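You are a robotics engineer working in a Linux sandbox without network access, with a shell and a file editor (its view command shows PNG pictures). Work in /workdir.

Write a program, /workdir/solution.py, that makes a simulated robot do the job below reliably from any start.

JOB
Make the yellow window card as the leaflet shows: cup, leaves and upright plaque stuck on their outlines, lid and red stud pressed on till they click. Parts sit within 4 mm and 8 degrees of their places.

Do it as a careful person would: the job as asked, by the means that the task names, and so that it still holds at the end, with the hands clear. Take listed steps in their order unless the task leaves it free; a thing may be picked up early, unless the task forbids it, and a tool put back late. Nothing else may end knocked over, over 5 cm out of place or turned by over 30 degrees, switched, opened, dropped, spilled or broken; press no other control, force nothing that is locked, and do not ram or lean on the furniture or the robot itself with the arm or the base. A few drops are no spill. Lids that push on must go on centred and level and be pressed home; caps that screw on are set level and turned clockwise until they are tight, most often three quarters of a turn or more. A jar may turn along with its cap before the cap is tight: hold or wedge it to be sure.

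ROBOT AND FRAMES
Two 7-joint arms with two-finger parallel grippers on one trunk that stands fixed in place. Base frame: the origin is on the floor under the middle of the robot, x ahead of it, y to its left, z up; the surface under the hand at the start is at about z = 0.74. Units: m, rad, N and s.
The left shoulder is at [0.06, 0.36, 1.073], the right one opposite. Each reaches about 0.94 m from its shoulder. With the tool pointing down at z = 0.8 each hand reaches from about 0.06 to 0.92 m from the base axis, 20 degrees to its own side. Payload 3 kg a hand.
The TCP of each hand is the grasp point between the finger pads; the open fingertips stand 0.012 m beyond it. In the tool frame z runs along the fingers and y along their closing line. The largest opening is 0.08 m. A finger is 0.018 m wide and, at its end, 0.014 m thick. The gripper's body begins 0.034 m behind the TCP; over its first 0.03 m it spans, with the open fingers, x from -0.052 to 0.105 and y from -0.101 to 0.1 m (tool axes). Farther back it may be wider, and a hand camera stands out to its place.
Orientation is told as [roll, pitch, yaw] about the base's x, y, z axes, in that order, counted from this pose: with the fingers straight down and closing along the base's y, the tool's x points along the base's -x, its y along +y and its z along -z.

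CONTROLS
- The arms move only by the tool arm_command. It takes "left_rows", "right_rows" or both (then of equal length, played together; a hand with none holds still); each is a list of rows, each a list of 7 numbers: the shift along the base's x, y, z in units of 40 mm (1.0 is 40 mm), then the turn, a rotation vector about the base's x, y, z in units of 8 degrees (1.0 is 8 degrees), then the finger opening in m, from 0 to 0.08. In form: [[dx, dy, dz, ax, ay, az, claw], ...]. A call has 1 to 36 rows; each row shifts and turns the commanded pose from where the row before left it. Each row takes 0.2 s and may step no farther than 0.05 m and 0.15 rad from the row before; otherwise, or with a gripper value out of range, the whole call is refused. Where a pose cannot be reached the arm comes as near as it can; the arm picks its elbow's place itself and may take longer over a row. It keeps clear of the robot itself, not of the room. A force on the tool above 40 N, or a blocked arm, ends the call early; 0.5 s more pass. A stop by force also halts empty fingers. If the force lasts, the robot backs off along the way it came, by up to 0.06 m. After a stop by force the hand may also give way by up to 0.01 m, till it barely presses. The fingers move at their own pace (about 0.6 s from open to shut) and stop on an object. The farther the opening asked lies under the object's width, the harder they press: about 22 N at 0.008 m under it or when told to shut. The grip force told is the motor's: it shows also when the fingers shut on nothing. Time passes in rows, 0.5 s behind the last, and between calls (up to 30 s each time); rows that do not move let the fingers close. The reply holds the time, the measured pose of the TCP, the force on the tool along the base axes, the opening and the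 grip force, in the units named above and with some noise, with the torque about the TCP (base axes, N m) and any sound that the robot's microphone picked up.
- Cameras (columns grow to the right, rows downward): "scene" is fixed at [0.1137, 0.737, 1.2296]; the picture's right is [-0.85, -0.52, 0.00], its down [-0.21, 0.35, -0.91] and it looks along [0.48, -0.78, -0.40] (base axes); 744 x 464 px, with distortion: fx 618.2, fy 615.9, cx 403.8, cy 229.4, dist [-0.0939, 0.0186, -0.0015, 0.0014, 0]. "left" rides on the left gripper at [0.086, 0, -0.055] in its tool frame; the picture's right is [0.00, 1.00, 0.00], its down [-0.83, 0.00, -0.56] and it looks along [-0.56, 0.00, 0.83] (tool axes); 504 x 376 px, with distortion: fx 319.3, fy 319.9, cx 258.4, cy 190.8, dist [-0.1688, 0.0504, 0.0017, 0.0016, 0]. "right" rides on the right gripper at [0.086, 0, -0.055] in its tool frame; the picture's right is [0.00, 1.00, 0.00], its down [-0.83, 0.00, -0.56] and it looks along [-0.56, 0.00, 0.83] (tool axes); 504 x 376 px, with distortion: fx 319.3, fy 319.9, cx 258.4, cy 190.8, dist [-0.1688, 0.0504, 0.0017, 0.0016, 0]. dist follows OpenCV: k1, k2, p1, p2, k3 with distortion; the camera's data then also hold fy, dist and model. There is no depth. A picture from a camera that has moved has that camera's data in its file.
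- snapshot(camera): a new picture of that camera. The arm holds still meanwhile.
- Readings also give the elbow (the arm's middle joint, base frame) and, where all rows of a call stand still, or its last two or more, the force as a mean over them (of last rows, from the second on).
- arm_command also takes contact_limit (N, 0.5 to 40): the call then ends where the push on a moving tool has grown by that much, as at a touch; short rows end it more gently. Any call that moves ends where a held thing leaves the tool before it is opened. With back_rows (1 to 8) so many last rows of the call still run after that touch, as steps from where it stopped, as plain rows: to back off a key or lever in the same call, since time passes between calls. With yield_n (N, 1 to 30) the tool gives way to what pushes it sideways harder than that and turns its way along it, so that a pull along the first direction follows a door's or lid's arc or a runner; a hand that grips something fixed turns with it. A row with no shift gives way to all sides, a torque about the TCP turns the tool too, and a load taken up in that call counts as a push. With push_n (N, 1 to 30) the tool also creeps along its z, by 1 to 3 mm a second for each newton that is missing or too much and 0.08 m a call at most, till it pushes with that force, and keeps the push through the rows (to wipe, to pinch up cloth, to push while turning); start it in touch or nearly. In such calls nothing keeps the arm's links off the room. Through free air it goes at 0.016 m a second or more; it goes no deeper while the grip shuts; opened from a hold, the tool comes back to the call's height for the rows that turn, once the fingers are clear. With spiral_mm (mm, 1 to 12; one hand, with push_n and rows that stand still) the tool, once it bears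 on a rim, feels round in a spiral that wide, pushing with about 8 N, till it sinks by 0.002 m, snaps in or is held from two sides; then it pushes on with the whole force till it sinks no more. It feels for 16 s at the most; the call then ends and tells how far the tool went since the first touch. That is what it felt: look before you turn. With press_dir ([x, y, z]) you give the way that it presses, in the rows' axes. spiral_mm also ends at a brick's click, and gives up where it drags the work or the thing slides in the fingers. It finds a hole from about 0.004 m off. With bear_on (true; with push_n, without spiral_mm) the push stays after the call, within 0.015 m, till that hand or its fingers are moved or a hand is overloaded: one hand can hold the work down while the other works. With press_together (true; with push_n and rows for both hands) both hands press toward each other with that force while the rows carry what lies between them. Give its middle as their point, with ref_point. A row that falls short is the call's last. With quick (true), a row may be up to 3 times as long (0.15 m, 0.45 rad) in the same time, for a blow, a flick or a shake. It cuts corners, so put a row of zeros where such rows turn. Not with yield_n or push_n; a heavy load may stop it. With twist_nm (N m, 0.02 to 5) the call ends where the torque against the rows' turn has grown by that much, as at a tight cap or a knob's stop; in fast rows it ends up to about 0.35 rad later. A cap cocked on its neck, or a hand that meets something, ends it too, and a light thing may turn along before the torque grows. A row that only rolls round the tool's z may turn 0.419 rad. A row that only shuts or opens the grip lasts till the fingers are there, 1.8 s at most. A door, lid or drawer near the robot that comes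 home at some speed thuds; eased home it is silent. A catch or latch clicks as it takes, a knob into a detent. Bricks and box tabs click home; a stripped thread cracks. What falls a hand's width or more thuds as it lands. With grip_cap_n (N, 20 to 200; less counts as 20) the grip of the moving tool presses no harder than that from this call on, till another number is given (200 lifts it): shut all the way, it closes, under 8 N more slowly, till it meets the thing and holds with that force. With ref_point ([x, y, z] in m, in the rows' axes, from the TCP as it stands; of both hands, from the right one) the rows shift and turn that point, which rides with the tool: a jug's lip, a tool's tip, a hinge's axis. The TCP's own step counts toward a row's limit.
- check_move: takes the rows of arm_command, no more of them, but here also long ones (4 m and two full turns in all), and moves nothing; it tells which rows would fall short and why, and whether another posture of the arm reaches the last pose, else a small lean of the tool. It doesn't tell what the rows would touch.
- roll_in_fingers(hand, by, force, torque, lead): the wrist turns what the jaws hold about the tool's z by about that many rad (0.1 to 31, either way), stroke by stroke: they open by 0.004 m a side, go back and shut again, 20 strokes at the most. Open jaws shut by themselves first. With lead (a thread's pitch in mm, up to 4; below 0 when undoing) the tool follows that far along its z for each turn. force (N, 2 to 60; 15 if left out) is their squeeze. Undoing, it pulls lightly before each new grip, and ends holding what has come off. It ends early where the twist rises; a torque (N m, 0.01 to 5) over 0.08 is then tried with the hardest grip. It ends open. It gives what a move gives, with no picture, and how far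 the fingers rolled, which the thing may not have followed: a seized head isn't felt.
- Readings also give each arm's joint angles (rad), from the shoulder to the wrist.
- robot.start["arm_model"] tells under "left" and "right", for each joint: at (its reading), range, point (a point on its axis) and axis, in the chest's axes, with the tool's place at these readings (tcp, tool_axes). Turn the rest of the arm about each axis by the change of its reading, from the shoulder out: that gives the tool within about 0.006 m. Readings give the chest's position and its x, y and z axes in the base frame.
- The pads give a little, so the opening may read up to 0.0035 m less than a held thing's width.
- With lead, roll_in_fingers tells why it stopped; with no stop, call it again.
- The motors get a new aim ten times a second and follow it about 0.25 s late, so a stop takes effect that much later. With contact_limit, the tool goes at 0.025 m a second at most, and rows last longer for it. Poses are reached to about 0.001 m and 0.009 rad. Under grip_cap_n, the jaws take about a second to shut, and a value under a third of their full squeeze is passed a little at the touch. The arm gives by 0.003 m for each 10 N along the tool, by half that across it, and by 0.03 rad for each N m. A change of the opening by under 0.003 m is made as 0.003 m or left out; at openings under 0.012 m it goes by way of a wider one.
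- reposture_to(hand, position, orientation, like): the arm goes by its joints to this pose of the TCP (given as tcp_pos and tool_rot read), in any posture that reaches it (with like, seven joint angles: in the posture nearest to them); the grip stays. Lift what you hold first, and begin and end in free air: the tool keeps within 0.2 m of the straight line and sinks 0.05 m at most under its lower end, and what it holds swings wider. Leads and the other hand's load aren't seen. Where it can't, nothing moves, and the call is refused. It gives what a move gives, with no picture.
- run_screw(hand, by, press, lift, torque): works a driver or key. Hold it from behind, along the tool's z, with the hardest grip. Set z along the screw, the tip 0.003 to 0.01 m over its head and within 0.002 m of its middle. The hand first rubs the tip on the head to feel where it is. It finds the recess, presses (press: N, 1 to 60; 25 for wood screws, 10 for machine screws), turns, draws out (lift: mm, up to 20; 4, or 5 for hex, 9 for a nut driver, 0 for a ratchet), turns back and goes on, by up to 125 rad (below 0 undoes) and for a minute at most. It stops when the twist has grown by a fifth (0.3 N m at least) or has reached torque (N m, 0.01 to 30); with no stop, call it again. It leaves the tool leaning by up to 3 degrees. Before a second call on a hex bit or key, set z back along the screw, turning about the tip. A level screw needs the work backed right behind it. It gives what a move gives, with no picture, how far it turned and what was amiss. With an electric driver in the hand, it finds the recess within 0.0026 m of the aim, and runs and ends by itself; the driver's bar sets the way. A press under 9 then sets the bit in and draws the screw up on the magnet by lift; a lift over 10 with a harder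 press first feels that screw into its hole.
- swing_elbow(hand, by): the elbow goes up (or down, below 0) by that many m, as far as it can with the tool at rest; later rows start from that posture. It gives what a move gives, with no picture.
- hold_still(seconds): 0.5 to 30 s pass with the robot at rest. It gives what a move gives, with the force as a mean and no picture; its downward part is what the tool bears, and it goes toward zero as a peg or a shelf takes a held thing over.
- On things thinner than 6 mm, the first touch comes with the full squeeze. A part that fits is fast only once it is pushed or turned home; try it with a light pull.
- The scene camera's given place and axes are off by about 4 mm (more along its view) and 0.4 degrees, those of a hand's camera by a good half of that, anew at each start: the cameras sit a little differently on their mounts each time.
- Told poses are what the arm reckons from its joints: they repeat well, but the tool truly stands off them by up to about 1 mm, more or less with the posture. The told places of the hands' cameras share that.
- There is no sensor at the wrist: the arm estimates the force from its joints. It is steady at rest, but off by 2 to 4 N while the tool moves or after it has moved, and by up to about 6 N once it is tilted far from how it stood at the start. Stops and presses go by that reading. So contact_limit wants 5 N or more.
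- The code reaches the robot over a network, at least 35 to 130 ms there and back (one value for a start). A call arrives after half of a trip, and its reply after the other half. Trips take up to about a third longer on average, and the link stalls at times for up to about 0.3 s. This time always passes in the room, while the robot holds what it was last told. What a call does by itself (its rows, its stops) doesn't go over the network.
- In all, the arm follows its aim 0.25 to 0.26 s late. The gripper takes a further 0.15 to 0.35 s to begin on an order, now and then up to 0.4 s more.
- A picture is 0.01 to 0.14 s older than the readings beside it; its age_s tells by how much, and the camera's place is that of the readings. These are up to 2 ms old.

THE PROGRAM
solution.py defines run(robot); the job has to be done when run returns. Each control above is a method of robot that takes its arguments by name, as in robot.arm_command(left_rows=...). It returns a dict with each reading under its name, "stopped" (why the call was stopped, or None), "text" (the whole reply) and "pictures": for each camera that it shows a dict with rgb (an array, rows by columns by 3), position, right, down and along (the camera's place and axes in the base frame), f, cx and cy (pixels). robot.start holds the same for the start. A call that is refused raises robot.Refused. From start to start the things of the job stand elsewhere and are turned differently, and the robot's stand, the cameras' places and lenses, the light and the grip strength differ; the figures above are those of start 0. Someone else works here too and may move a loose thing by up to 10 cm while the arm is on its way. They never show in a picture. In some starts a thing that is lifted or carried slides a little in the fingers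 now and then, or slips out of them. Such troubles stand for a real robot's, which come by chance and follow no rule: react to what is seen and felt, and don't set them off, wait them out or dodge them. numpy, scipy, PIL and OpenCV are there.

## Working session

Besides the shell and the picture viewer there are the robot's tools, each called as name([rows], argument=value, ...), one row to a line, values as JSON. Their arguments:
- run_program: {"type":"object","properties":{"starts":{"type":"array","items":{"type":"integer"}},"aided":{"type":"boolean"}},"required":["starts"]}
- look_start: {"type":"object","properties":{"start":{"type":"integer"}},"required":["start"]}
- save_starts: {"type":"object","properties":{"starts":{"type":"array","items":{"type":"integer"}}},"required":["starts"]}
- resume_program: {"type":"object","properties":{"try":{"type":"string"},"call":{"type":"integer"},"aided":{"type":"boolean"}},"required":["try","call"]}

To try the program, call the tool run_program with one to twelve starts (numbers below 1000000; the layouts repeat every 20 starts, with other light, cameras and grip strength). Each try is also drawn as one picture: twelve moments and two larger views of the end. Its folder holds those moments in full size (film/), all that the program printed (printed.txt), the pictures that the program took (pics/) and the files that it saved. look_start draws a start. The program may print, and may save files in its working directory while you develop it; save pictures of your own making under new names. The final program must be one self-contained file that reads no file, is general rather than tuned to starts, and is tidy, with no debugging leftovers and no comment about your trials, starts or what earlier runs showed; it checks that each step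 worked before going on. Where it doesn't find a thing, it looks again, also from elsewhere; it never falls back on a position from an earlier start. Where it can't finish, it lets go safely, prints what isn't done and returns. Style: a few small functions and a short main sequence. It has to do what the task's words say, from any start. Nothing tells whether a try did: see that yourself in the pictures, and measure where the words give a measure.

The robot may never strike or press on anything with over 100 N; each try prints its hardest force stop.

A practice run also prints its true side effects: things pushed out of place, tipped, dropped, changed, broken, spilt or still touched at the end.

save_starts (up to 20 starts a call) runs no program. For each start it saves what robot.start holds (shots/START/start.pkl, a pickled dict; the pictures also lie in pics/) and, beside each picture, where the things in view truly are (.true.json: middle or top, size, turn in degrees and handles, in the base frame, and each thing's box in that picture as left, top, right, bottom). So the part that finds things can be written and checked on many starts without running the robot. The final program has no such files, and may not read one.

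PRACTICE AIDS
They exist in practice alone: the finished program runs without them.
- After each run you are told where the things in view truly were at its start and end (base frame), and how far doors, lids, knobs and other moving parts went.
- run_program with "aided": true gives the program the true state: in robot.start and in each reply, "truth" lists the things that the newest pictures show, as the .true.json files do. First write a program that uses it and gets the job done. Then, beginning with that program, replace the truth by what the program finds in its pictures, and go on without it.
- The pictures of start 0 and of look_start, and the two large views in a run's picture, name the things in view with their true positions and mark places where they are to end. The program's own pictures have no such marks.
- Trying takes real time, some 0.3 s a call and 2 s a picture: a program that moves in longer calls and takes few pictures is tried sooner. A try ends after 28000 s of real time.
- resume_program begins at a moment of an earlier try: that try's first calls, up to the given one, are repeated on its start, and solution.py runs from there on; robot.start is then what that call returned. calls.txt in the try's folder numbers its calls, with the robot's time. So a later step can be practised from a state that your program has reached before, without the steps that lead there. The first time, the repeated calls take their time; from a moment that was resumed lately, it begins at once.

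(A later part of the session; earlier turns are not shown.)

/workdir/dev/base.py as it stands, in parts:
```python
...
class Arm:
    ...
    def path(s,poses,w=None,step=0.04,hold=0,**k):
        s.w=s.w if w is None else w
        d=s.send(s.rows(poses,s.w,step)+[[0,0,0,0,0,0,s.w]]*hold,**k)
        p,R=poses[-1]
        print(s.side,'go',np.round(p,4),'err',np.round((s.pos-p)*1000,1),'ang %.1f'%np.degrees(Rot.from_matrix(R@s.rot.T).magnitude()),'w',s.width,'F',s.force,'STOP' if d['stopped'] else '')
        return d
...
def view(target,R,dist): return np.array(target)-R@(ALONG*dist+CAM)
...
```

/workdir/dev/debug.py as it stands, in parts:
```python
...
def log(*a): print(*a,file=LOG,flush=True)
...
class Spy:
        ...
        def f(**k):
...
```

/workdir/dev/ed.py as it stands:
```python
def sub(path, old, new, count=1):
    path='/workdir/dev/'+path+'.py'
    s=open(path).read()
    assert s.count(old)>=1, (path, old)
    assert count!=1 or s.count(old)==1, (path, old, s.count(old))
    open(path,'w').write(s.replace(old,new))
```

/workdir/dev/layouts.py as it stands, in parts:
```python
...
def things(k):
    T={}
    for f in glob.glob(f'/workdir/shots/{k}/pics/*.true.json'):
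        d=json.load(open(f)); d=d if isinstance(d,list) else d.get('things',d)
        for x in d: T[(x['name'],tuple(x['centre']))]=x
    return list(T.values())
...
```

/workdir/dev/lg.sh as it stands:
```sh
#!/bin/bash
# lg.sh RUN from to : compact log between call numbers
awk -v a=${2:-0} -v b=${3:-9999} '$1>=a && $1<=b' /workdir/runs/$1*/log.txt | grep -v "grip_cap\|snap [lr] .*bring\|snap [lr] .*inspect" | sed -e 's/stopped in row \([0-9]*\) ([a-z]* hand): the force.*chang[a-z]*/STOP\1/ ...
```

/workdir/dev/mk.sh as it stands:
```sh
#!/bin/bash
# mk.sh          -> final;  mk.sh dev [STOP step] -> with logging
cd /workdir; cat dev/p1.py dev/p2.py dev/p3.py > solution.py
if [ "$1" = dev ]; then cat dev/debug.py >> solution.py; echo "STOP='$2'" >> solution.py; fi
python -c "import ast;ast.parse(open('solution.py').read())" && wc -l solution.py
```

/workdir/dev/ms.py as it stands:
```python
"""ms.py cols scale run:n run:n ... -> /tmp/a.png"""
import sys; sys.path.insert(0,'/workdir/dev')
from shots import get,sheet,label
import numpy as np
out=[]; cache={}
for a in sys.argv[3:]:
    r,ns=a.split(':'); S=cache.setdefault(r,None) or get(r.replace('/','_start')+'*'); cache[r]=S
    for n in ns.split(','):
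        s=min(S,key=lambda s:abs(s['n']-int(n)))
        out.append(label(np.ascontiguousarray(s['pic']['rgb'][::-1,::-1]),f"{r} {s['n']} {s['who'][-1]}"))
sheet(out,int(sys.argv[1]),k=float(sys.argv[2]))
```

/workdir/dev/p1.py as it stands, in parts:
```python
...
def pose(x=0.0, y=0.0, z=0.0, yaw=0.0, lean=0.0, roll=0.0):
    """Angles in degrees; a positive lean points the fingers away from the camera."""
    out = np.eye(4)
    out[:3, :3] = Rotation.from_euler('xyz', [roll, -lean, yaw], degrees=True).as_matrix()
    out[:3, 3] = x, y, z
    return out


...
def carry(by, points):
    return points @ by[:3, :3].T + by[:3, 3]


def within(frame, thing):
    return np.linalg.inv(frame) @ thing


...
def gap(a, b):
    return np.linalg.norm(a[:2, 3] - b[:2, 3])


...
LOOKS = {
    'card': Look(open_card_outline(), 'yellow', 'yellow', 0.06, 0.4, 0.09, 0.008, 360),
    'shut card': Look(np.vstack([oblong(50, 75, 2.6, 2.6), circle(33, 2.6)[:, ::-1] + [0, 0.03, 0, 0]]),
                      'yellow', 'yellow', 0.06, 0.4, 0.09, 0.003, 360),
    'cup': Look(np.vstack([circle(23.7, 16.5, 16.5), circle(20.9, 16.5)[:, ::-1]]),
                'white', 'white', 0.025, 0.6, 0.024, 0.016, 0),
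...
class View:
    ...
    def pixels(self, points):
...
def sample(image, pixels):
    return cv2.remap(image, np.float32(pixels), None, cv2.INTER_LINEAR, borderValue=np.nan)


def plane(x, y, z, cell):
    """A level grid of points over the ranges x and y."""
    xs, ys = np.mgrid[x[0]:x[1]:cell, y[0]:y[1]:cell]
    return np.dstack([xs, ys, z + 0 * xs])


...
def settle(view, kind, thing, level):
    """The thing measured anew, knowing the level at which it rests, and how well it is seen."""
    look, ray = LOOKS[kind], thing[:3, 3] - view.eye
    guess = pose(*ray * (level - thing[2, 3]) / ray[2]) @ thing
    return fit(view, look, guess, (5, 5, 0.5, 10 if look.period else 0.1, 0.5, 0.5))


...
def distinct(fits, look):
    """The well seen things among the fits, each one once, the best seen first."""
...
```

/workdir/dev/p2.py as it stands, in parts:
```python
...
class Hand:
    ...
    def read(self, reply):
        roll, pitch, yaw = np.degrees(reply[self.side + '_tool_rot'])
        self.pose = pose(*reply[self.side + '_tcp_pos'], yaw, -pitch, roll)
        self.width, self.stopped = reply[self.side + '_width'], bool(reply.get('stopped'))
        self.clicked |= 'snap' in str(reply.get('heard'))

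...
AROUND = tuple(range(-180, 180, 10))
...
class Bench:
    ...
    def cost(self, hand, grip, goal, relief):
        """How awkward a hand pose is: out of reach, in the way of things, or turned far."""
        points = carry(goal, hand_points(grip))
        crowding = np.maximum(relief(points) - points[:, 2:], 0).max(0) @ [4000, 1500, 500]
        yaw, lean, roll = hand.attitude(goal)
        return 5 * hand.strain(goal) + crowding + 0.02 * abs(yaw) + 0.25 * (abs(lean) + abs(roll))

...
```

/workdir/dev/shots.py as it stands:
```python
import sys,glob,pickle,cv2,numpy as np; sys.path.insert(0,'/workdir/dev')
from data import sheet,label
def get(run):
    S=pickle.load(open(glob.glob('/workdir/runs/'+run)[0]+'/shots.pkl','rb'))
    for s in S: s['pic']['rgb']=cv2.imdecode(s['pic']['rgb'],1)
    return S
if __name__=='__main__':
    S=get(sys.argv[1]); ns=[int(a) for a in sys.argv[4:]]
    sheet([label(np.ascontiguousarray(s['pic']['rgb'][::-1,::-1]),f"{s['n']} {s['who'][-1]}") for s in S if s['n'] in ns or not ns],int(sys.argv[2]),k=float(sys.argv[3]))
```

```bash
cd /workdir; python - <<'EOF'
import sys; sys.path.insert(0,'dev')
from ed import sub
sub('p2','''            placing = np.array([25 if way.spare else self.cost(hand, way, place @ grip.pose, there) for grip in grips])
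''','''            if not way.spare:
                placing = np.array([self.cost(hand, way, place @ grip.pose, there) for grip in grips])
''')
sub('p2','''            options += zip(taking + turning + (placing.min() if free else placing), grips)
''','''            options += zip(taking + turning + (placing.min() if free else placing) + 25 * way.spare, grips)
''')
sub('p2','''        near = [thing for thing in self.things[kind] if gap(thing, place) < 0.02] or [place]
        if kind == 'bead':
            near = [place @ pose(yaw=yaw) @ pose(0.01) for yaw in AROUND[::3]]
        fits = [settle(view, kind, thing, place[2, 3]) for thing in near]
        return [within(place, thing) for thing in distinct(fits, LOOKS[kind]) if gap(thing, place) < 0.018]
''','''        if kind == 'bead':
            return beads_on(view, place)
        near = [thing for thing in self.things[kind] if gap(thing, place) < 0.02] or [place]
        fits = [settle(view, kind, thing, place[2, 3]) for thing in near]
        return [within(place, thing) for thing in distinct(fits, LOOKS[kind])]
''')
sub('p1','''def find_board(views):''','''def beads_on(view, floor):
    """Where gold discs show in the cup, in the frame of its floor."""
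    grid = plane((-0.024, 0.0241), (-0.024, 0.0241), 0.006, 0.001)
    gold = np.float32(sample(view.tone['warm'], view.pixels(carry(floor, grid))) > 0.08)
    gold *= np.linalg.norm(grid[..., :2], axis=2) < 0.023
    disc, beads = np.float32(cv2.getStructuringElement(cv2.MORPH_ELLIPSE, (17, 17))), []
    while (cover := cv2.filter2D(gold, -1, disc / disc.sum(), borderType=cv2.BORDER_CONSTANT)).max() > 0.5:
        middle = grid.reshape(-1, 3)[cover.argmax()]
        beads.append(pose(*middle[:2]))
        gold *= np.linalg.norm(grid - middle, axis=2) > 0.009
    return beads


def find_board(views):''')
sub('p1',"'gold', 'warm', 0.05, 0.3,","'gold', 'warm', 0.05, 0.35,")
EOF
dev/mk.sh dev; for r in 208 209 210 212 213 214 215 216 217 218; do echo $r $(grep "step first leaf" runs/038_start$r/log.txt | cut -d' ' -f1) $(grep is_shut runs/038_start$r/log.txt | cut -d' ' -f3) $(grep -c "grasp False" runs/038_start$r/log.txt) $(grep -c "check_hold False" runs/038_start$r/log.txt) $(grep -c "track_card False" runs/038_start$r/log.txt) $(grep -c "travel off" runs/038_start$r/log.txt); done; dev/lg.sh 038_start215 58 102 | grep -v "snap\|track"; dev/lg.sh 038_start210 100 290 | grep "===\|False\|set_aside\|inspect\|survey\|snap$"
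```

```text
1050 solution.py
208 201 True 1 0 0 0
209 212 True 0 0 0 0
210 281 True 1 2 0 0
212 231 True 0 0 0 0
213 217 True 1 0 0 0
214 195 True 1 0 0 0
215 216 True 0 0 0 1
216 216 True 0 0 0 0
217 195 True 0 0 0 0
218 218 True 1 0 0 0
59 inspect bead 0.05 [-12.1 -0.1 0.1][-180.0 0 0]Terr[-0.3 -1.3 1.3] yaw157.0
65     l c8 z 0.759 w 0.0325 F [0.1, 0.6, 0.2]  
67 grasp True left bead [870.9 25.6 740.0][0 0 0] grip [160. -30.   0.] 
68 travel off [-0.1 -1.6  1.4] at [693.5 109.0 859.3][-1.8 -29.5 0.2]
69 check_hold True bead [0.38, 0.5, 0.57] [7.7 -0.4 -17.4][0 29.9 0] Terr[1.4 0.1 0.3] yaw133.0 tilt180
71 check_hold True bead [0.75, 0.57, 0.62] [7.5 -0.2 -16.9][0 29.7 0] Terr[0.8 -0.2 0.9] yaw132.0 tilt179
73     l c6 z 0.7832 w 0.0143 F [-1.0, 0, 2.0] STOP7  
80 inspect bead 0.62 [4.8 7.9 0][60.0 0 0]Terr[1.8 -0.3 1.4] yaw131.0 tilt180 [-11.9 -0.2 0.1][-180.0 0 0]Terr[0.8 -0.1 1.4] yaw157.0
86     l c8 z 0.7665 w 0.0325 F [-0.2, 0.5, 0]  
88 grasp True left bead [726.9 370.4 750.0][0 0 0] grip [ 0. -0.  0.] 
90 check_hold True bead [0.5, 0.6, 0.12] [0.6 -0.3 -16.1][0 0.2 0.1] Terr[1.8 -0.3 -0.1] yaw7.0 tilt1
92 check_hold True bead [0.6, 0.62, 0.28] [0.4 -0.1 -16.5][0 0.2 0.1] Terr[1.5 -0.8 0.2] yaw7.0
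94     l c6 z 0.7807 w 0.0143 F [-0.1, -0.6, 0.9] STOP7  
101 inspect bead 0.38 [3.9 8.9 0][90.0 0 0]Terr[0.3 -0.6 1.5] yaw131.0 tilt180 [2.6 -10.2 0][-90.0 0 0]Terr[0.1 -0.4 1.5] yaw6.0 [-12.0 -0.1 0][-180.0 0 0]Terr[0.4 -0.5 1
101 === step lid
100 inspect bead 0.82 [-11.5 -0.7 0.1][-180.0 0 0]Terr[-1.0 -0.3 1.4] yaw-33.0 [7.9 -9.4 -0.1][-60.0 0 0]Terr[-0.5 0.2 1.6] yaw12.0
102   snap l locate/survey
104   snap l locate/survey
107   snap r locate/survey
109   snap r locate/survey
109 survey {'cup': 1, 'lid': 1, 'bead': 3, 'stud': 1, 'leaf': 2, 'plaque': 1} card [698.2 -67.9 750.4][-116.4 0.3 -0.1]
131 inspect bead 0.47 [-11.6 -0.6 0.1][-150.0 0 0]Terr[-0.7 -0.4 1.0] yaw-33.0 [6.2 9.1 -0.1][30.0 0 0]Terr[-1.0 0.4 1.1] yaw176.0 [7.7 -9.2 0][-60.0 0 0]Terr[0 0.1 1.1] 
131 === step lid
151 inspect lid 0.72 [-0.8 1.5 0][116.2 3.4 0]Terr[0.9 -0.3 0.7] yaw85.0
154     l c6 z 0.7849 w 0 F [0.7, -1.8, 0.9] STOP7  snap
158 inspect lid 1.0 [-0.4 2.7 0.1][116.1 0 0]Terr[0.7 -0.4 1.3] yaw85.0
180 inspect lid 1.0 [-0.5 0.7 -0.1][116.2 1.9 0.3]Terr[-0.1 0.5 0.3] yaw89.0
187 inspect lid 1.0 [-0.5 0.7 -0.1][116.2 1.4 0.2]Terr[0.6 -0.4 0.2] yaw89.0
187 === step fold
204   snap r ready_stud/set_aside
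204 set_aside [620.0 -190.0 750.0][0 0 0]
219 inspect lid 1.0 [-0.4 1.0 -0.1][90.1 1.6 0.7]Terr[0.3 0.6 0.2] yaw115.0
226 inspect lid 1.0 [-0.2 0.4 0.3][90.1 -0.7 0.1]Terr[0.3 -0.2 0.4] yaw115.0
241 === step stud
253 check_hold False None [1.0, 0.82, 0.4] [-3.7 0 -15.2][0 -12.0 0] 
255 inspect stud 0 
257   snap r locate/survey
259   snap r locate/survey
259 survey {'cup': 1, 'lid': 1, 'bead': 2, 'stud': 1, 'leaf': 2, 'plaque': 1} card [624.3 -31.7 750.1][-88.7 -0.1 0.1]
274     r c25 z 0.7692 w 0.0155 F [-0.5, -0.9, 1.4] STOP9 snap
280 inspect stud 0.97 [-0.8 -0.1 0][89.5 -0.2 0.1]Terr[-1.1 -0.7 1.7] yaw26.0
281 === step first leaf
```

```bash
cd /workdir; ls runs/038_start209 runs/038_start209/film | head -40; cat runs/038_start209/printed.txt | cut -c1-200; tail -3 runs/038_start209/calls.txt | cut -c1-200; tail -1 runs/038_start209/log.txt | cut -c1-900; du -sh runs; df -h . | tail -1
```

```text
runs/038_start209:
calls.txt
film
film.png
log.txt
pics
printed.txt
shots.pkl
solution.py

runs/038_start209/film:
00_0s.png
01_22s.png
02_50s.png
03_74s.png
04_96s.png
05_123s.png
06_165s.png
07_207s.png
08_262s.png
09_324s.png
10_422s.png
11_521s.png
The card is made.
349 516.0 s arm_command
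350 517.4 s arm_command
351 520.7 s arm_command
END [('card', [0.624, -0.034, 0.754], -89.0, 0), ('cup', [0.653, -0.032, 0.76], -115.0, 0), ('bead', [0.646, -0.04, 0.759], 119.0, 0), ('bead', [0.654, -0.021, 0.759], -88.0, 0), ('bead', [0.663, -0.036, 0.759], -40.0, 0), ('leaf', [0.598, -0.017, 0.756], 56.0, 0), ('leaf', [0.593, -0.049, 0.756], -55.0, 0), ('plaque', [0.562, -0.034, 0.756], -89.0, 0), ('lid', [0.653, -0.032, 0.765], -66.0, 0), ('stud', [0.604, -0.071, 0.758], 34.0, 0)]
1.6G	runs
/dev/vda        252G  3.1G   79G   4% /
```

run_program(starts=[224,228,230,231,232,233,234,235,236,237,238,219], aided=true)

```text
start 224: the program ran to its end; ended at 468 s after 304 calls; force stops 0; side effects: none; picture: runs/039_start224/film.png
truly, at the start (base frame, m): yellow window card middle [0.627, -0.004, 0.754], turned -179.0 degrees; shaker cup middle [0.796, 0.257, 0.758], turned -56.0 degrees; gold shaker bead middle [0.504, 0.15, 0.754], turned -20.0 degrees; gold shaker bead middle [0.531, -0.086, 0.754], turned -65.0 degrees; gold shaker bead middle [0.524, 0.014, 0.754], turned 69.0 degrees; stick-on leaf middle [0.73, -0.235, 0.761], turned -90.0 degrees; stick-on leaf middle [0.73, -0.305, 0.761], turned -90.0 degrees; stick-on plaque middle [0.65, -0.27, 0.761], turned -90.0 degrees; shaker lid middle [0.724, 0.356, 0.755], turned 121.0 degrees; red press stud middle [0.707, -0.387, 0.755], turned -74.0 degrees; yellow window card cover middle [0.726, 0.007, 0.76], turned to 11.0 degrees (shut 180.0, open 0.0); pink project board middle [0.64, -0.035, 0.749], turned -90.0 degrees
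truly, at the end (base frame, m): yellow window card middle [0.631, -0.031, 0.754], turned -88.0 degrees; shaker cup middle [0.661, -0.03, 0.759], turned 35.0 degrees; gold shaker bead middle [0.662, -0.022, 0.759], turned 72.0 degrees; gold shaker bead middle [0.67, -0.036, 0.759], turned 29.0 degrees; gold shaker bead middle [0.654, -0.038, 0.759], turned 157.0 degrees; stick-on leaf middle [0.6, -0.045, 0.756], turned 126.0 degrees; stick-on leaf middle [0.605, -0.014, 0.756], turned -124.0 degrees; stick-on plaque middle [0.569, -0.032, 0.756], turned -89.0 degrees; shaker lid middle [0.661, -0.03, 0.766], turned -147.0 degrees; red press stud middle [0.612, -0.069, 0.758], turned 19.0 degrees
truly, parts that move: yellow window card cover turns from 180 (shut) to 0 (open) degrees: 11 at the start, 10.9 to 180.1 on the way, 179.7 at the end
The card is made.

start 228: the program ran to its end; ended at 421 s after 281 calls; force stops 0; side effects: none; picture: runs/039_start228/film.png
truly, at the start (base frame, m): yellow window card middle [0.562, -0.042, 0.754], turned 167.0 degrees; shaker cup middle [0.52, 0.113, 0.758], turned -131.0 degrees; gold shaker bead middle [0.536, 0.289, 0.754], turned 139.0 degrees; gold shaker bead middle [0.646, 0.089, 0.754], turned 58.0 degrees; gold shaker bead middle [0.736, 0.323, 0.754], turned -89.0 degrees; stick-on leaf middle [0.68, -0.235, 0.761], turned -90.0 degrees; stick-on leaf middle [0.68, -0.305, 0.761], turned -90.0 degrees; stick-on plaque middle [0.6, -0.27, 0.761], turned -90.0 degrees; shaker lid middle [0.614, 0.336, 0.755], turned -104.0 degrees; red press stud middle [0.566, -0.207, 0.755], turned 137.0 degrees; pink project board middle [0.59, -0.035, 0.749], turned -90.0 degrees; yellow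 window card cover middle [0.661, -0.057, 0.76], turned to 11.0 degrees (shut 180.0, open 0.0); window card leaflet middle [0.888, 0.047, 0.873], turned -97.0 degrees
truly, at the end (base frame, m): yellow window card middle [0.626, -0.033, 0.754], turned -90.0 degrees; shaker cup middle [0.656, -0.033, 0.759], turned -31.0 degrees; gold shaker bead middle [0.645, -0.039, 0.759], turned -120.0 degrees; gold shaker bead middle [0.656, -0.021, 0.759], turned 158.0 degrees; gold shaker bead middle [0.667, -0.037, 0.759], turned 12.0 degrees; stick-on leaf middle [0.595, -0.045, 0.756], turned 125.0 degrees; stick-on leaf middle [0.599, -0.017, 0.756], turned -125.0 degrees; stick-on plaque middle [0.564, -0.034, 0.756], turned -89.0 degrees; shaker lid middle [0.656, -0.033, 0.766], turned -4.0 degrees; red press stud middle [0.606, -0.07, 0.758], turned -132.0 degrees
truly, parts that move: yellow window card cover turns from 180 (shut) to 0 (open) degrees: 11 at the start, 10.9 to 180.1 on the way, 179.7 at the end
The card is made.

start 230: the program ran to its end; ended at 464 s after 300 calls; force stops 0; side effects: none; picture: runs/039_start230/film.png
truly, at the start (base frame, m): yellow window card middle [0.698, -0.068, 0.754], turned -116.0 degrees; shaker cup middle [0.54, 0.175, 0.758], turned -106.0 degrees; gold shaker bead middle [0.6, 0.06, 0.754], turned -36.0 degrees; gold shaker bead middle [0.682, 0.265, 0.754], turned -131.0 degrees; gold shaker bead middle [0.737, 0.162, 0.754], turned 37.0 degrees; stick-on leaf middle [0.78, -0.185, 0.761], turned -90.0 degrees; stick-on leaf middle [0.78, -0.255, 0.761], turned -90.0 degrees; stick-on plaque middle [0.7, -0.22, 0.761], turned -90.0 degrees; shaker lid middle [0.821, 0.219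, 0.755], turned 81.0 degrees; red press stud middle [0.843, -0.124, 0.755], turned -78.0 degrees; yellow window card cover middle [0.734, 0.025, 0.76], turned to 11.0 degrees (shut 180.0, open 0.0); pink project board middle [0.69, 0.015, 0.749], turned -90.0 degrees
truly, at the end (base frame, m): yellow window card middle [0.627, -0.029, 0.754], turned -89.0 degrees; shaker cup middle [0.657, -0.029, 0.759], turned -75.0 degrees; gold shaker bead middle [0.655, -0.017, 0.759], turned -6.0 degrees; gold shaker bead middle [0.668, -0.031, 0.759], turned -109.0 degrees; gold shaker bead middle [0.651, -0.039, 0.759], turned 68.0 degrees; stick-on leaf middle [0.6, -0.013, 0.756], turned -124.0 degrees; stick-on leaf middle [0.595, -0.043, 0.756], turned 125.0 degrees; stick-on plaque middle [0.566, -0.03, 0.756], turned -89.0 degrees; shaker lid middle [0.657, -0.029, 0.766], turned 112.0 degrees; red press stud middle [0.608, -0.066, 0.758], turned 16.0 degrees
truly, parts that move: yellow window card cover turns from 180 (shut) to 0 (open) degrees: 11 at the start, 11 to 180.1 on the way, 179.7 at the end
The card is made.

start 231: the program ran to its end; ended at 469 s after 312 calls; force stops 0; side effects: none; picture: runs/039_start231/film.png
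truly, at the start (base frame, m): yellow window card middle [0.577, -0.083, 0.754], turned -158.0 degrees; shaker cup middle [0.692, 0.106, 0.758], turned -54.0 degrees; gold shaker bead middle [0.805, 0.28, 0.754], turned -160.0 degrees; gold shaker bead middle [0.584, 0.23, 0.754], turned 148.0 degrees; gold shaker bead middle [0.538, 0.048, 0.754], turned -154.0 degrees; stick-on leaf middle [0.78, -0.235, 0.761], turned -90.0 degrees; stick-on leaf middle [0.78, -0.305, 0.761], turned -90.0 degrees; stick-on plaque middle [0.7, -0.27, 0.761], turned -90.0 degrees; shaker lid middle [0.603, 0.317, 0.755], turned 23.0 degrees; red press stud middle [0.582, 0.065, 0.755], turned 153.0 degrees; yellow window card cover middle [0.665, -0.038, 0.76], turned to 11.0 degrees (shut 180.0, open 0.0); pink project board middle [0.69, -0.035, 0.749], turned -90.0 degrees
truly, at the end (base frame, m): yellow window card middle [0.628, -0.033, 0.754], turned -88.0 degrees; shaker cup middle [0.658, -0.032, 0.76], turned 19.0 degrees; gold shaker bead middle [0.657, -0.02, 0.759], turned -83.0 degrees; gold shaker bead middle [0.649, -0.04, 0.759], turned -138.0 degrees; gold shaker bead middle [0.669, -0.037, 0.759], turned -82.0 degrees; stick-on leaf middle [0.596, -0.047, 0.756], turned 127.0 degrees; stick-on leaf middle [0.601, -0.018, 0.756], turned -122.0 degrees; stick-on plaque middle [0.567, -0.036, 0.756], turned -88.0 degrees; shaker lid middle [0.658, -0.032, 0.765], turned 101.0 degrees; red press stud middle [0.61, -0.071, 0.758], turned -104.0 degrees
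truly, parts that move: yellow window card cover turns from 180 (shut) to 0 (open) degrees: 11 at the start, 11 to 180.1 on the way, 179.7 at the end
The card is made.

start 232: the program ran to its end; ended at 476 s after 322 calls; force stops 0; side effects: none; picture: runs/039_start232/film.png
truly, at the start (base frame, m): yellow window card middle [0.67, -0.135, 0.754], turned -90.0 degrees; shaker cup middle [0.616, 0.076, 0.758], turned -79.0 degrees; gold shaker bead middle [0.684, 0.087, 0.756], turned -132.0 degrees; gold shaker bead middle [0.533, 0.176, 0.754], turned -29.0 degrees; gold shaker bead middle [0.768, -0.094, 0.754], turned 36.0 degrees; stick-on leaf middle [0.73, -0.285, 0.761], turned -90.0 degrees; stick-on leaf middle [0.73, -0.355, 0.761], turned -90.0 degrees; stick-on plaque middle [0.65, -0.32, 0.761], turned -90.0 degrees; shaker lid middle [0.771, 0.075, 0.755], turned -43.0 degrees; red press stud middle [0.568, -0.082, 0.755], turned -99.0 degrees; yellow window card cover middle [0.661, -0.036, 0.76], turned to 11.0 degrees (shut 180.0, open 0.0); pink project board middle [0.64, -0.085, 0.749], turned -90.0 degrees
truly, at the end (base frame, m): yellow window card middle [0.626, -0.041, 0.754], turned -90.0 degrees; shaker cup middle [0.656, -0.04, 0.759], turned -79.0 degrees; gold shaker bead middle [0.654, -0.029, 0.759], turned -132.0 degrees; gold shaker bead middle [0.666, -0.044, 0.759], turned -28.0 degrees; gold shaker bead middle [0.647, -0.049, 0.759], turned 34.0 degrees; stick-on leaf middle [0.594, -0.055, 0.756], turned 126.0 degrees; stick-on leaf middle [0.599, -0.025, 0.756], turned -124.0 degrees; stick-on plaque middle [0.564, -0.042, 0.756], turned -89.0 degrees; shaker lid middle [0.656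, -0.04, 0.766], turned -53.0 degrees; red press stud middle [0.606, -0.078, 0.758], turned -13.0 degrees
truly, parts that move: yellow window card cover turns from 180 (shut) to 0 (open) degrees: 11 at the start, 11 to 180.1 on the way, 179.7 at the end
The card is made.

start 233: the program ran to its end; ended at 468 s after 324 calls; force stops 0; side effects: none; picture: runs/039_start233/film.png
truly, at the start (base frame, m): yellow window card middle [0.668, 0.103, 0.754], turned 100.0 degrees; shaker cup middle [0.649, 0.382, 0.758], turned 176.0 degrees; gold shaker bead middle [0.535, 0.147, 0.754], turned -14.0 degrees; gold shaker bead middle [0.751, 0.232, 0.754], turned -85.0 degrees; gold shaker bead middle [0.508, 0.274, 0.754], turned 2.0 degrees; stick-on leaf middle [0.73, -0.185, 0.761], turned -90.0 degrees; stick-on leaf middle [0.73, -0.255, 0.761], turned -90.0 degrees; stick-on plaque middle [0.65, -0.22, 0.761], turned -90.0 degrees; shaker lid middle [0.548, 0.339, 0.755], turned -166.0 degrees; red press stud middle [0.629, -0.098, 0.755], turned -156.0 degrees; yellow window card cover middle [0.694, 0.007, 0.76], turned to 11.0 degrees (shut 180.0, open 0.0); pink project board middle [0.64, 0.015, 0.749], turned -90.0 degrees
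truly, at the end (base frame, m): yellow window card middle [0.629, -0.032, 0.754], turned -91.0 degrees; shaker cup middle [0.659, -0.033, 0.759], turned -15.0 degrees; gold shaker bead middle [0.666, -0.042, 0.759], turned 157.0 degrees; gold shaker bead middle [0.661, -0.022, 0.759], turned 86.0 degrees; gold shaker bead middle [0.648, -0.038, 0.759], turned -179.0 degrees; stick-on leaf middle [0.602, -0.014, 0.756], turned -126.0 degrees; stick-on leaf middle [0.598, -0.045, 0.756], turned 124.0 degrees; stick-on plaque middle [0.567, -0.031, 0.756], turned -92.0 degrees; shaker lid middle [0.658, -0.033, 0.766], turned 2.0 degrees; red press stud middle [0.609, -0.068, 0.758], turned -66.0 degrees
truly, parts that move: yellow window card cover turns from 180 (shut) to 0 (open) degrees: 11 at the start, 11 to 180.1 on the way, 179.7 at the end
The card is made.

start 234: the program ran to its end; ended at 466 s after 293 calls; force stops 0; side effects: none; picture: runs/039_start234/film.png
truly, at the start (base frame, m): yellow window card middle [0.663, -0.042, 0.754], turned -21.0 degrees; shaker cup middle [0.677, 0.384, 0.758], turned 174.0 degrees; gold shaker bead middle [0.66, 0.256, 0.754], turned 7.0 degrees; gold shaker bead middle [0.532, 0.364, 0.754], turned -153.0 degrees; gold shaker bead middle [0.515, 0.275, 0.754], turned -112.0 degrees; stick-on leaf middle [0.68, -0.185, 0.761], turned -90.0 degrees; stick-on leaf middle [0.68, -0.255, 0.761], turned -90.0 degrees; stick-on plaque middle [0.6, -0.22, 0.761], turned -90.0 degrees; shaker lid middle [0.723, 0.278, 0.755], turned -88.0 degrees; red press stud middle [0.709, -0.19, 0.755], turned 101.0 degrees; yellow window card cover middle [0.567, -0.014, 0.76], turned to 11.0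 degrees (shut 180.0, open 0.0); pink project board middle [0.59, 0.015, 0.749], turned -90.0 degrees
truly, at the end (base frame, m): yellow window card middle [0.625, -0.032, 0.754], turned -90.0 degrees; shaker cup middle [0.655, -0.031, 0.76], turned 104.0 degrees; gold shaker bead middle [0.643, -0.031, 0.759], turned -64.0 degrees; gold shaker bead middle [0.657, -0.022, 0.759], turned 134.0 degrees; gold shaker bead middle [0.655, -0.041, 0.759], turned -175.0 degrees; stick-on leaf middle [0.593, -0.045, 0.756], turned 126.0 degrees; stick-on leaf middle [0.598, -0.015, 0.756], turned -125.0 degrees; stick-on plaque middle [0.564, -0.033, 0.756], turned -89.0 degrees; shaker lid middle [0.655, -0.031, 0.765], turned -158.0 degrees; red press stud middle [0.605, -0.069, 0.758], turned -165.0 degrees
truly, parts that move: yellow window card cover turns from 180 (shut) to 0 (open) degrees: 11 at the start, 11 to 180.1 on the way, 179.7 at the end
The card is made.

start 235: the program ran to its end; ended at 156 s after 101 calls; force stops 0; side effects: none; picture: runs/039_start235/film.png
truly, at the start (base frame, m): yellow window card middle [0.713, 0.079, 0.754], turned 38.0 degrees; shaker cup middle [0.756, 0.252, 0.76], turned -105.0 degrees; gold shaker bead middle [0.845, 0.223, 0.754], turned 159.0 degrees; gold shaker bead middle [0.726, 0.371, 0.754], turned 9.0 degrees; gold shaker bead middle [0.871, 0.025, 0.744], turned -65.0 degrees; stick-on leaf middle [0.78, -0.185, 0.761], turned -90.0 degrees; stick-on leaf middle [0.78, -0.255, 0.761], turned -90.0 degrees; stick-on plaque middle [0.7, -0.22, 0.761], turned -90.0 degrees; shaker lid middle [0.585, 0.16, 0.755], turned 180.0 degrees; red press stud middle [0.603, -0.243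, 0.755], turned -40.0 degrees; yellow window card cover middle [0.641, 0.011, 0.76], turned to 11.0 degrees (shut 180.0, open 0.0); pink project board middle [0.69, 0.015, 0.749], turned -90.0 degrees
truly, at the end (base frame, m): yellow window card middle [0.712, 0.079, 0.754], turned 38.0 degrees; shaker cup middle [0.694, 0.102, 0.76], turned -107.0 degrees; gold shaker bead middle [0.685, 0.094, 0.759], turned 157.0 degrees; gold shaker bead middle [0.704, 0.083, 0.772], turned 82.0 degrees; stick-on leaf middle [0.78, -0.185, 0.761], turned -90.0 degrees; stick-on leaf middle [0.78, -0.255, 0.761], turned -90.0 degrees; stick-on plaque middle [0.7, -0.22, 0.761], turned -90.0 degrees; shaker lid middle [0.585, 0.16, 0.755], turned 180.0 degrees; red press stud middle [0.603, -0.243, 0.755], turned -40.0 degrees
truly, parts that move: yellow window card cover turns from 180 (shut) to 0 (open) degrees: 11 at the start, 11 to 11 on the way, 11 at the end
Not done: beads, lid, fold, stud, first leaf, second leaf, plaque (the left hand cannot get where it has to go).

start 236: the program ran to its end; ended at 455 s after 287 calls; force stops 0; side effects: none; picture: runs/039_start236/film.png
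truly, at the start (base frame, m): yellow window card middle [0.58, 0.002, 0.754], turned 120.0 degrees; shaker cup middle [0.767, 0.386, 0.758], turned -80.0 degrees; gold shaker bead middle [0.763, 0.241, 0.754], turned 94.0 degrees; gold shaker bead middle [0.706, 0.386, 0.754], turned -45.0 degrees; gold shaker bead middle [0.643, 0.14, 0.754], turned -94.0 degrees; stick-on leaf middle [0.73, -0.185, 0.761], turned -90.0 degrees; stick-on leaf middle [0.73, -0.255, 0.761], turned -90.0 degrees; stick-on plaque middle [0.65, -0.22, 0.761], turned -90.0 degrees; shaker lid middle [0.665, 0.298, 0.755], turned -174.0 degrees; red press stud middle [0.495, -0.247, 0.755], turned -148.0 degrees; pink project board middle [0.64, 0.015, 0.749], turned -90.0 degrees; yellow window card cover middle [0.637, -0.079, 0.76], turned to 11.0 degrees (shut 180.0, open 0.0)
truly, at the end (base frame, m): yellow window card middle [0.625, -0.035, 0.754], turned -91.0 degrees; shaker cup middle [0.655, -0.035, 0.76], turned 70.0 degrees; gold shaker bead middle [0.667, -0.037, 0.759], turned -110.0 degrees; gold shaker bead middle [0.656, -0.025, 0.759], turned 67.0 degrees; gold shaker bead middle [0.645, -0.039, 0.759], turned 55.0 degrees; stick-on leaf middle [0.597, -0.035, 0.761], turned 113.0 degrees; stick-on leaf middle [0.597, -0.018, 0.756], turned -126.0 degrees; stick-on plaque middle [0.65, -0.22, 0.761], turned -90.0 degrees; shaker lid middle [0.655, -0.034, 0.765], turned -24.0 degrees; red press stud middle [0.604, -0.071, 0.758], turned -62.0 degrees
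truly, parts that move: yellow window card cover turns from 180 (shut) to 0 (open) degrees: 11 at the start, 11 to 180.1 on the way, 179.7 at the end
Not done: second leaf, plaque (no leaf is in sight).

start 237: the program ran to its end; ended at 434 s after 285 calls; force stops 0; side effects: none; picture: runs/039_start237/film.png
truly, at the start (base frame, m): yellow window card middle [0.494, 0.051, 0.754], turned 114.0 degrees; shaker cup middle [0.732, 0.421, 0.758], turned -67.0 degrees; gold shaker bead middle [0.589, 0.402, 0.754], turned 174.0 degrees; gold shaker bead middle [0.549, 0.192, 0.754], turned -114.0 degrees; gold shaker bead middle [0.471, 0.205, 0.754], turned -34.0 degrees; stick-on leaf middle [0.68, -0.135, 0.761], turned -90.0 degrees; stick-on leaf middle [0.68, -0.205, 0.761], turned -90.0 degrees; stick-on plaque middle [0.6, -0.17, 0.761], turned -90.0 degrees; shaker lid middle [0.699, 0.056, 0.755], turned -111.0 degrees; red press stud middle [0.49, -0.22, 0.755], turned 93.0 degrees; yellow window card cover middle [0.542, -0.036, 0.76], turned to 11.0 degrees (shut 180.0, open 0.0); pink project board middle [0.59, 0.065, 0.749], turned -90.0 degrees
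truly, at the end (base frame, m): yellow window card middle [0.627, -0.028, 0.754], turned -90.0 degrees; shaker cup middle [0.656, -0.027, 0.759], turned 93.0 degrees; gold shaker bead middle [0.646, -0.031, 0.759], turned -26.0 degrees; gold shaker bead middle [0.665, -0.037, 0.759], turned 46.0 degrees; gold shaker bead middle [0.658, -0.021, 0.759], turned 114.0 degrees; stick-on leaf middle [0.595, -0.041, 0.756], turned 125.0 degrees; stick-on leaf middle [0.599, -0.011, 0.756], turned -125.0 degrees; stick-on plaque middle [0.564, -0.027, 0.756], turned -90.0 degrees; shaker lid middle [0.656, -0.027, 0.766], turned 49.0 degrees; red press stud middle [0.607, -0.065, 0.758], turned -174.0 degrees; pink project board middle [0.59, 0.065, 0.749], turned -90.0 degrees
truly, parts that move: yellow window card cover turns from 180 (shut) to 0 (open) degrees: 11 at the start, 10.9 to 180.1 on the way, 179.7 at the end
The card is made.

start 238: the program ran to its end; ended at 450 s after 300 calls; force stops 0; side effects: none; picture: runs/039_start238/film.png
truly, at the start (base frame, m): yellow window card middle [0.651, 0.028, 0.754], turned 178.0 degrees; shaker cup middle [0.506, 0.077, 0.758], turned -155.0 degrees; gold shaker bead middle [0.517, 0.24, 0.754], turned -57.0 degrees; gold shaker bead middle [0.621, 0.456, 0.754], turned -148.0 degrees; gold shaker bead middle [0.516, -0.019, 0.754], turned -51.0 degrees; stick-on leaf middle [0.73, -0.135, 0.761], turned -90.0 degrees; stick-on leaf middle [0.73, -0.205, 0.761], turned -90.0 degrees; stick-on plaque middle [0.65, -0.17, 0.761], turned -90.0 degrees; shaker lid middle [0.779, 0.237, 0.755], turned -174.0 degrees; red press stud middle [0.592, -0.094, 0.755], turned -26.0 degrees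; pink project board middle [0.64, 0.065, 0.749], turned -90.0 degrees
truly, at the end (base frame, m): yellow window card middle [0.627, -0.027, 0.754], turned -90.0 degrees; shaker cup middle [0.657, -0.026, 0.76], turned -65.0 degrees; gold shaker bead middle [0.657, -0.014, 0.759], turned 34.0 degrees; gold shaker bead middle [0.649, -0.033, 0.759], turned -60.0 degrees; gold shaker bead middle [0.668, -0.029, 0.759], turned 39.0 degrees; stick-on leaf middle [0.595, -0.039, 0.756], turned 125.0 degrees; stick-on leaf middle [0.6, -0.011, 0.756], turned -125.0 degrees; stick-on plaque middle [0.566, -0.027, 0.756], turned -89.0 degrees; shaker lid middle [0.657, -0.026, 0.765], turned -83.0 degrees; red press stud middle [0.608, -0.064, 0.758], turned 69.0 degrees
truly, parts that move: yellow window card cover turns from 180 (shut) to 0 (open) degrees: 11 at the start, 11 to 180.1 on the way, 179.7 at the end
The card is made.

start 219: the program ran to its end; ended at 403 s after 279 calls; force stops 0; side effects: none; picture: runs/039_start219/film.png
truly, at the start (base frame, m): yellow window card middle [0.709, 0.054, 0.754], turned -72.0 degrees; shaker cup middle [0.654, 0.369, 0.758], turned 76.0 degrees; gold shaker bead middle [0.839, 0.092, 0.754], turned -62.0 degrees; gold shaker bead middle [0.552, 0.022, 0.754], turned 147.0 degrees; gold shaker bead middle [0.534, 0.133, 0.754], turned -95.0 degrees; stick-on leaf middle [0.78, -0.135, 0.761], turned -90.0 degrees; stick-on leaf middle [0.78, -0.205, 0.761], turned -90.0 degrees; stick-on plaque middle [0.7, -0.17, 0.761], turned -90.0 degrees; shaker lid middle [0.797, 0.42, 0.755], turned 36.0 degrees; red press stud middle [0.591, -0.19, 0.755], turned -8.0 degrees; yellow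 window card cover middle [0.671, 0.146, 0.76], turned to 11.0 degrees (shut 180.0, open 0.0); pink project board middle [0.69, 0.065, 0.749], turned -90.0 degrees
truly, at the end (base frame, m): yellow window card middle [0.627, -0.028, 0.754], turned -90.0 degrees; shaker cup middle [0.657, -0.028, 0.759], turned 56.0 degrees; gold shaker bead middle [0.65, -0.033, 0.759], turned -81.0 degrees; gold shaker bead middle [0.667, -0.028, 0.759], turned 127.0 degrees; gold shaker bead middle [0.656, -0.016, 0.759], turned -116.0 degrees; stick-on leaf middle [0.595, -0.041, 0.756], turned 125.0 degrees; stick-on leaf middle [0.599, -0.012, 0.756], turned -124.0 degrees; stick-on plaque middle [0.565, -0.028, 0.756], turned -90.0 degrees; shaker lid middle [0.657, -0.028, 0.766], turned 17.0 degrees; red press stud middle [0.607, -0.065, 0.758], turned 82.0 degrees
truly, parts that move: yellow window card cover turns from 180 (shut) to 0 (open) degrees: 11 at the start, 11 to 180.1 on the way, 179.7 at the end
The card is made.
```

```bash
cd /workdir; cat > dev/end.py <<'EOF'
"""end.py RUN : end errors in the card frame from the END line of aided logs"""
import sys,glob,numpy as np
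for d in sorted(glob.glob(f'/workdir/runs/{sys.argv[1]}_*')):
    L=open(d+'/log.txt').read(); T=eval(L.strip().split('\n')[-1][4:]); c=[t for t in T if t[0]=='card']
    if not c: print(d[-3:],'no card'); continue
    c=c[0]; a=np.radians(c[2]); R=np.array([[np.cos(a),np.sin(a)],[-np.sin(a),np.cos(a)]]); o=[]
    for k,u,v,y in (('cup',0,30,None),('leaf',-16,-27,-35),('leaf',13,-32,35),('plaque',0,-60,0)):
        E=[(R@(np.array(t[1][:2])-c[1][:2])*1000-[u,v],t) for t in T if t[0]==k]
        if E:
            e,t=min(E,key=lambda e:np.linalg.norm(e[0])); o.append(f"{k[0]}({e[0]:+.0f},{e[1]:+.0f}"+('' if y is None else f",{(t[2]-c[2]-y+90)%180-90:+.0f}d")+')')
    print(d[-12:],*o,'grasps failed',L.count('grasp False'),'lost',L.count('check_hold False'),'track',L.count('track_card False'),'surveys',L.count(' survey {'),open(d+'/printed.txt').read()[:12])
EOF
python dev/end.py 039; dev/lg.sh 039_start235 58 110 | cut -c1-170; dev/lg.sh 039_start236 228 262 | cut -c1-150
```

```text
039_start219 c(+0,+0) l(+0,-1,+1d) l(+0,-0,+0d) p(-0,-2,+0d) grasps failed 0 lost 0 track 0 surveys 1 The card is 
039_start224 c(+0,+0) l(-2,+2,-1d) l(-0,+1,-1d) p(-1,-2,-1d) grasps failed 0 lost 0 track 0 surveys 1 The card is 
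039_start228 c(+0,+0) l(+0,-0,+0d) l(-1,+1,+0d) p(+1,-2,+1d) grasps failed 0 lost 0 track 0 surveys 1 The card is 
039_start230 c(+1,-0) l(-0,+0,+0d) l(+0,-0,-1d) p(-0,-1,+0d) grasps failed 0 lost 0 track 0 surveys 1 The card is 
039_start231 c(+0,+0) l(+0,+1,+1d) l(-0,-0,+0d) p(+1,-1,+0d) grasps failed 1 lost 0 track 0 surveys 1 The card is 
039_start232 c(-1,+0) l(+0,-0,+1d) l(+1,-0,+1d) p(+1,-2,+1d) grasps failed 0 lost 1 track 0 surveys 2 The card is 
039_start233 c(+0,+0) l(-2,-0,+0d) l(+1,+1,+0d) p(+0,-2,-1d) grasps failed 1 lost 0 track 0 surveys 1 The card is 
039_start234 c(-1,+0) l(-1,-0,+0d) l(-0,-0,+1d) p(+1,-1,+1d) grasps failed 0 lost 0 track 0 surveys 2 The card is 
039_start235 c(-0,-1) l(-93,-223,+87d) l(-122,-218,+17d) p(-194,-168,+52d) grasps failed 0 lost 0 track 0 surveys 1 Not done: be
039_start236 c(-1,-0) l(-1,-1,+0d) l(-13,+4,-11d) p(+185,+88,+1d) grasps failed 0 lost 2 track 0 surveys 4 Not done: se
039_start237 c(-1,-1) l(-1,-1,+0d) l(+0,-0,+0d) p(-1,-3,+0d) grasps failed 1 lost 0 track 0 surveys 1 The card is 
039_start238 c(-1,+0) l(+0,-0,+0d) l(-1,-0,+0d) p(-0,-1,+1d) grasps failed 0 lost 0 track 0 surveys 1 The card is 
59 track_card True 0.74 [712.8 79.3 750.9][38.2 0.8 -0.5] Terr[0.7 0.2 0.9] yaw38.0
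59 inspect bead 0.65 [-10.0 -2.0 0][0 0 0]Terr[2.3 0.7 0.3] yaw157.0
61   snap l fill_cup/pick
63   snap l pick/grasp
65     l c8 z 0.7667 w 0.0316 F [2.1, 1.2, -0.9]  
67 grasp True left bead [726.7 371.6 750.0][0 0 0] grip [ 0. -0.  0.] 
69 check_hold True bead [0.4, 0.6, 0.2] [0.2 0.1 -16.1][0 0.5 0] Terr[-0.4 0.6 0.1] yaw16.0 tilt1
69 track_card True 0.73 [713.2 79.7 750.9][38.2 0.8 -0.5] Terr[1.1 0.7 0.9] yaw38.0
71 check_hold True bead [0.72, 0.68, 0.15] [0.1 -0.5 -16.6][0 1.3 0.1] Terr[-0.5 0.2 0.4] yaw16.0 tilt1
71 track_card True 0.51 [712.3 79.4 750.8][38.3 0.7 -0.4] Terr[0.3 0.4 0.8] yaw38.0
73     l c6 z 0.7793 w 0.0144 F [2.3, -0.1, -0.4] STOP8  
80 track_card True 0.72 [712.9 79.6 750.9][38.3 0.7 -0.4] Terr[0.9 0.6 0.9] yaw38.0
80 inspect bead 0.65 [7.0 9.0 0][0 0 0]Terr[1.0 0.2 0.5] yaw17.0 [-11.0 -2.0 0][0 0 0]Terr[1.7 0.4 0.3] yaw157.0
83   snap l fill_cup/pick
85   snap l pick/grasp
87     l c8 z 0.7596 w 0.0324 F [2.0, 2.1, -2.1]  
89 grasp True left bead [872.0 26.2 740.0][0 0 0] grip [160. -30.   0.] 
94     l c6 z 0.7897 w 0.0144 F [0.8, -0.8, -0.5]  
230 track_card True 0.77 [623.0 -34.9 752.6][-90.4 0.4 0] Terr[0 1.2 2.6] yaw-91.0
230 inspect leaf 1.0 [0.4 -1.0 0][179.9 0.3 0.2]Terr[0.1 0.7 1.5] yaw-125.0
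233     r c6 z 0.7703 w 0 F [0.2, -0.3, 0.8] STOP8 
234     r {'push_n': 10} z 0.7698 w 0 F [-0.5, -0.6, 9.5]  
237 track_card True 0.78 [624.6 -34.0 752.4][-90.6 0.4 -0.1] Terr[-0.4 1.0 2.4] yaw-91.0
237 inspect leaf 1.0 [0.3 -1.0 -0.1][180.0 0.4 0.2]Terr[-0.2 0.6 1.3] yaw-126.0
237 === step second leaf
239   snap r stick_on/pick
241   snap r pick/grasp
243     r c8 z 0.7716 w 0.0281 F [-0.6, 1.0, -0.9]  
245 grasp True right leaf [731.0 -184.4 759.8][90.0 0 0] grip [ 0. -0.  0.] 
247 check_hold True leaf [0.66, 0.72, 0] [0.3 -0.2 -11.8][0 -0.3 0] Terr[-0.7 1.1 0.7] yaw124.0 tilt1
247 track_card True 0.76 [623.3 -32.2 752.3][-90.6 0.5 -0.3] Terr[-1.7 2.8 2.3] yaw-91.0
248     r {} z 0.7825 w 0 F [-1.7, 0.1, -0.4] stopped in row 5 (right hand): the held thing left the tool; thud
251 check_hold False None [0.72, 0, 0.76] [0.3 -0.2 -11.8][0 -0.3 0] 
253 track_card True 0.77 [623.3 -32.1 752.3][-90.6 0.4 -0.3] Terr[-1.7 2.9 2.3] yaw-91.0
253 inspect leaf 0.09 
256   snap l locate/survey
258   snap l locate/survey
261   snap r locate/survey
```

```bash
cd /workdir; python dev/ms.py 4 0.8 039/235:83,85 039/236:247,251,253,263; tail -8 runs/039_start235/calls.txt | head -3; python - <<'EOF'
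import cv2,numpy as np,glob
a=cv2.imread('/tmp/a.png'); f=sorted(glob.glob('/workdir/runs/039_start235/film/*'))
for i,n in enumerate(f[-2:]):
    b=cv2.resize(cv2.imread(n),(a.shape[1]//4,a.shape[0]//2)); a[a.shape[0]//2:a.shape[0]//2+b.shape[0],(2+i)*b.shape[1]:(3+i)*b.shape[1]]=b
cv2.imwrite('/tmp/a.png',a); print(f[-3:])
EOF
tail -1 runs/039_start236/log.txt | cut -c1-600;  tail -1 runs/039_start235/log.txt | cut -c1-300
```

```text
94 143.8 s arm_command
95 144.8 s arm_command
96 146.3 s arm_command
['/workdir/runs/039_start235/film/09_122s.png', '/workdir/runs/039_start235/film/10_145s.png', '/workdir/runs/039_start235/film/11_156s.png']
END [('card', [0.625, -0.035, 0.754], -91.0, 0), ('cup', [0.655, -0.035, 0.76], 70.0, 0), ('bead', [0.667, -0.037, 0.759], -110.0, 0), ('bead', [0.656, -0.025, 0.759], 67.0, 0), ('bead', [0.645, -0.039, 0.759], 55.0, 0), ('leaf', [0.597, -0.035, 0.761], 113.0, 90), ('leaf', [0.597, -0.018, 0.756], -126.0, 0), ('plaque', [0.65, -0.22, 0.761], -90.0, 0), ('lid', [0.655, -0.034, 0.765], -24.0, 0), ('stud', [0.604, -0.071, 0.758], -62.0, 0)]
END [('card', [0.712, 0.079, 0.754], 38.0, 0), ('cup', [0.694, 0.102, 0.76], -107.0, 0), ('bead', [0.685, 0.094, 0.759], 157.0, 0), ('bead', [0.693, 0.114, 0.759], 17.0, 0), ('bead', [0.704, 0.083, 0.772], 82.0, 180), ('leaf', [0.78, -0.185, 0.761], -90.0, 0), ('leaf', [0.78, -0.255, 0.761], -90.0, 
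```

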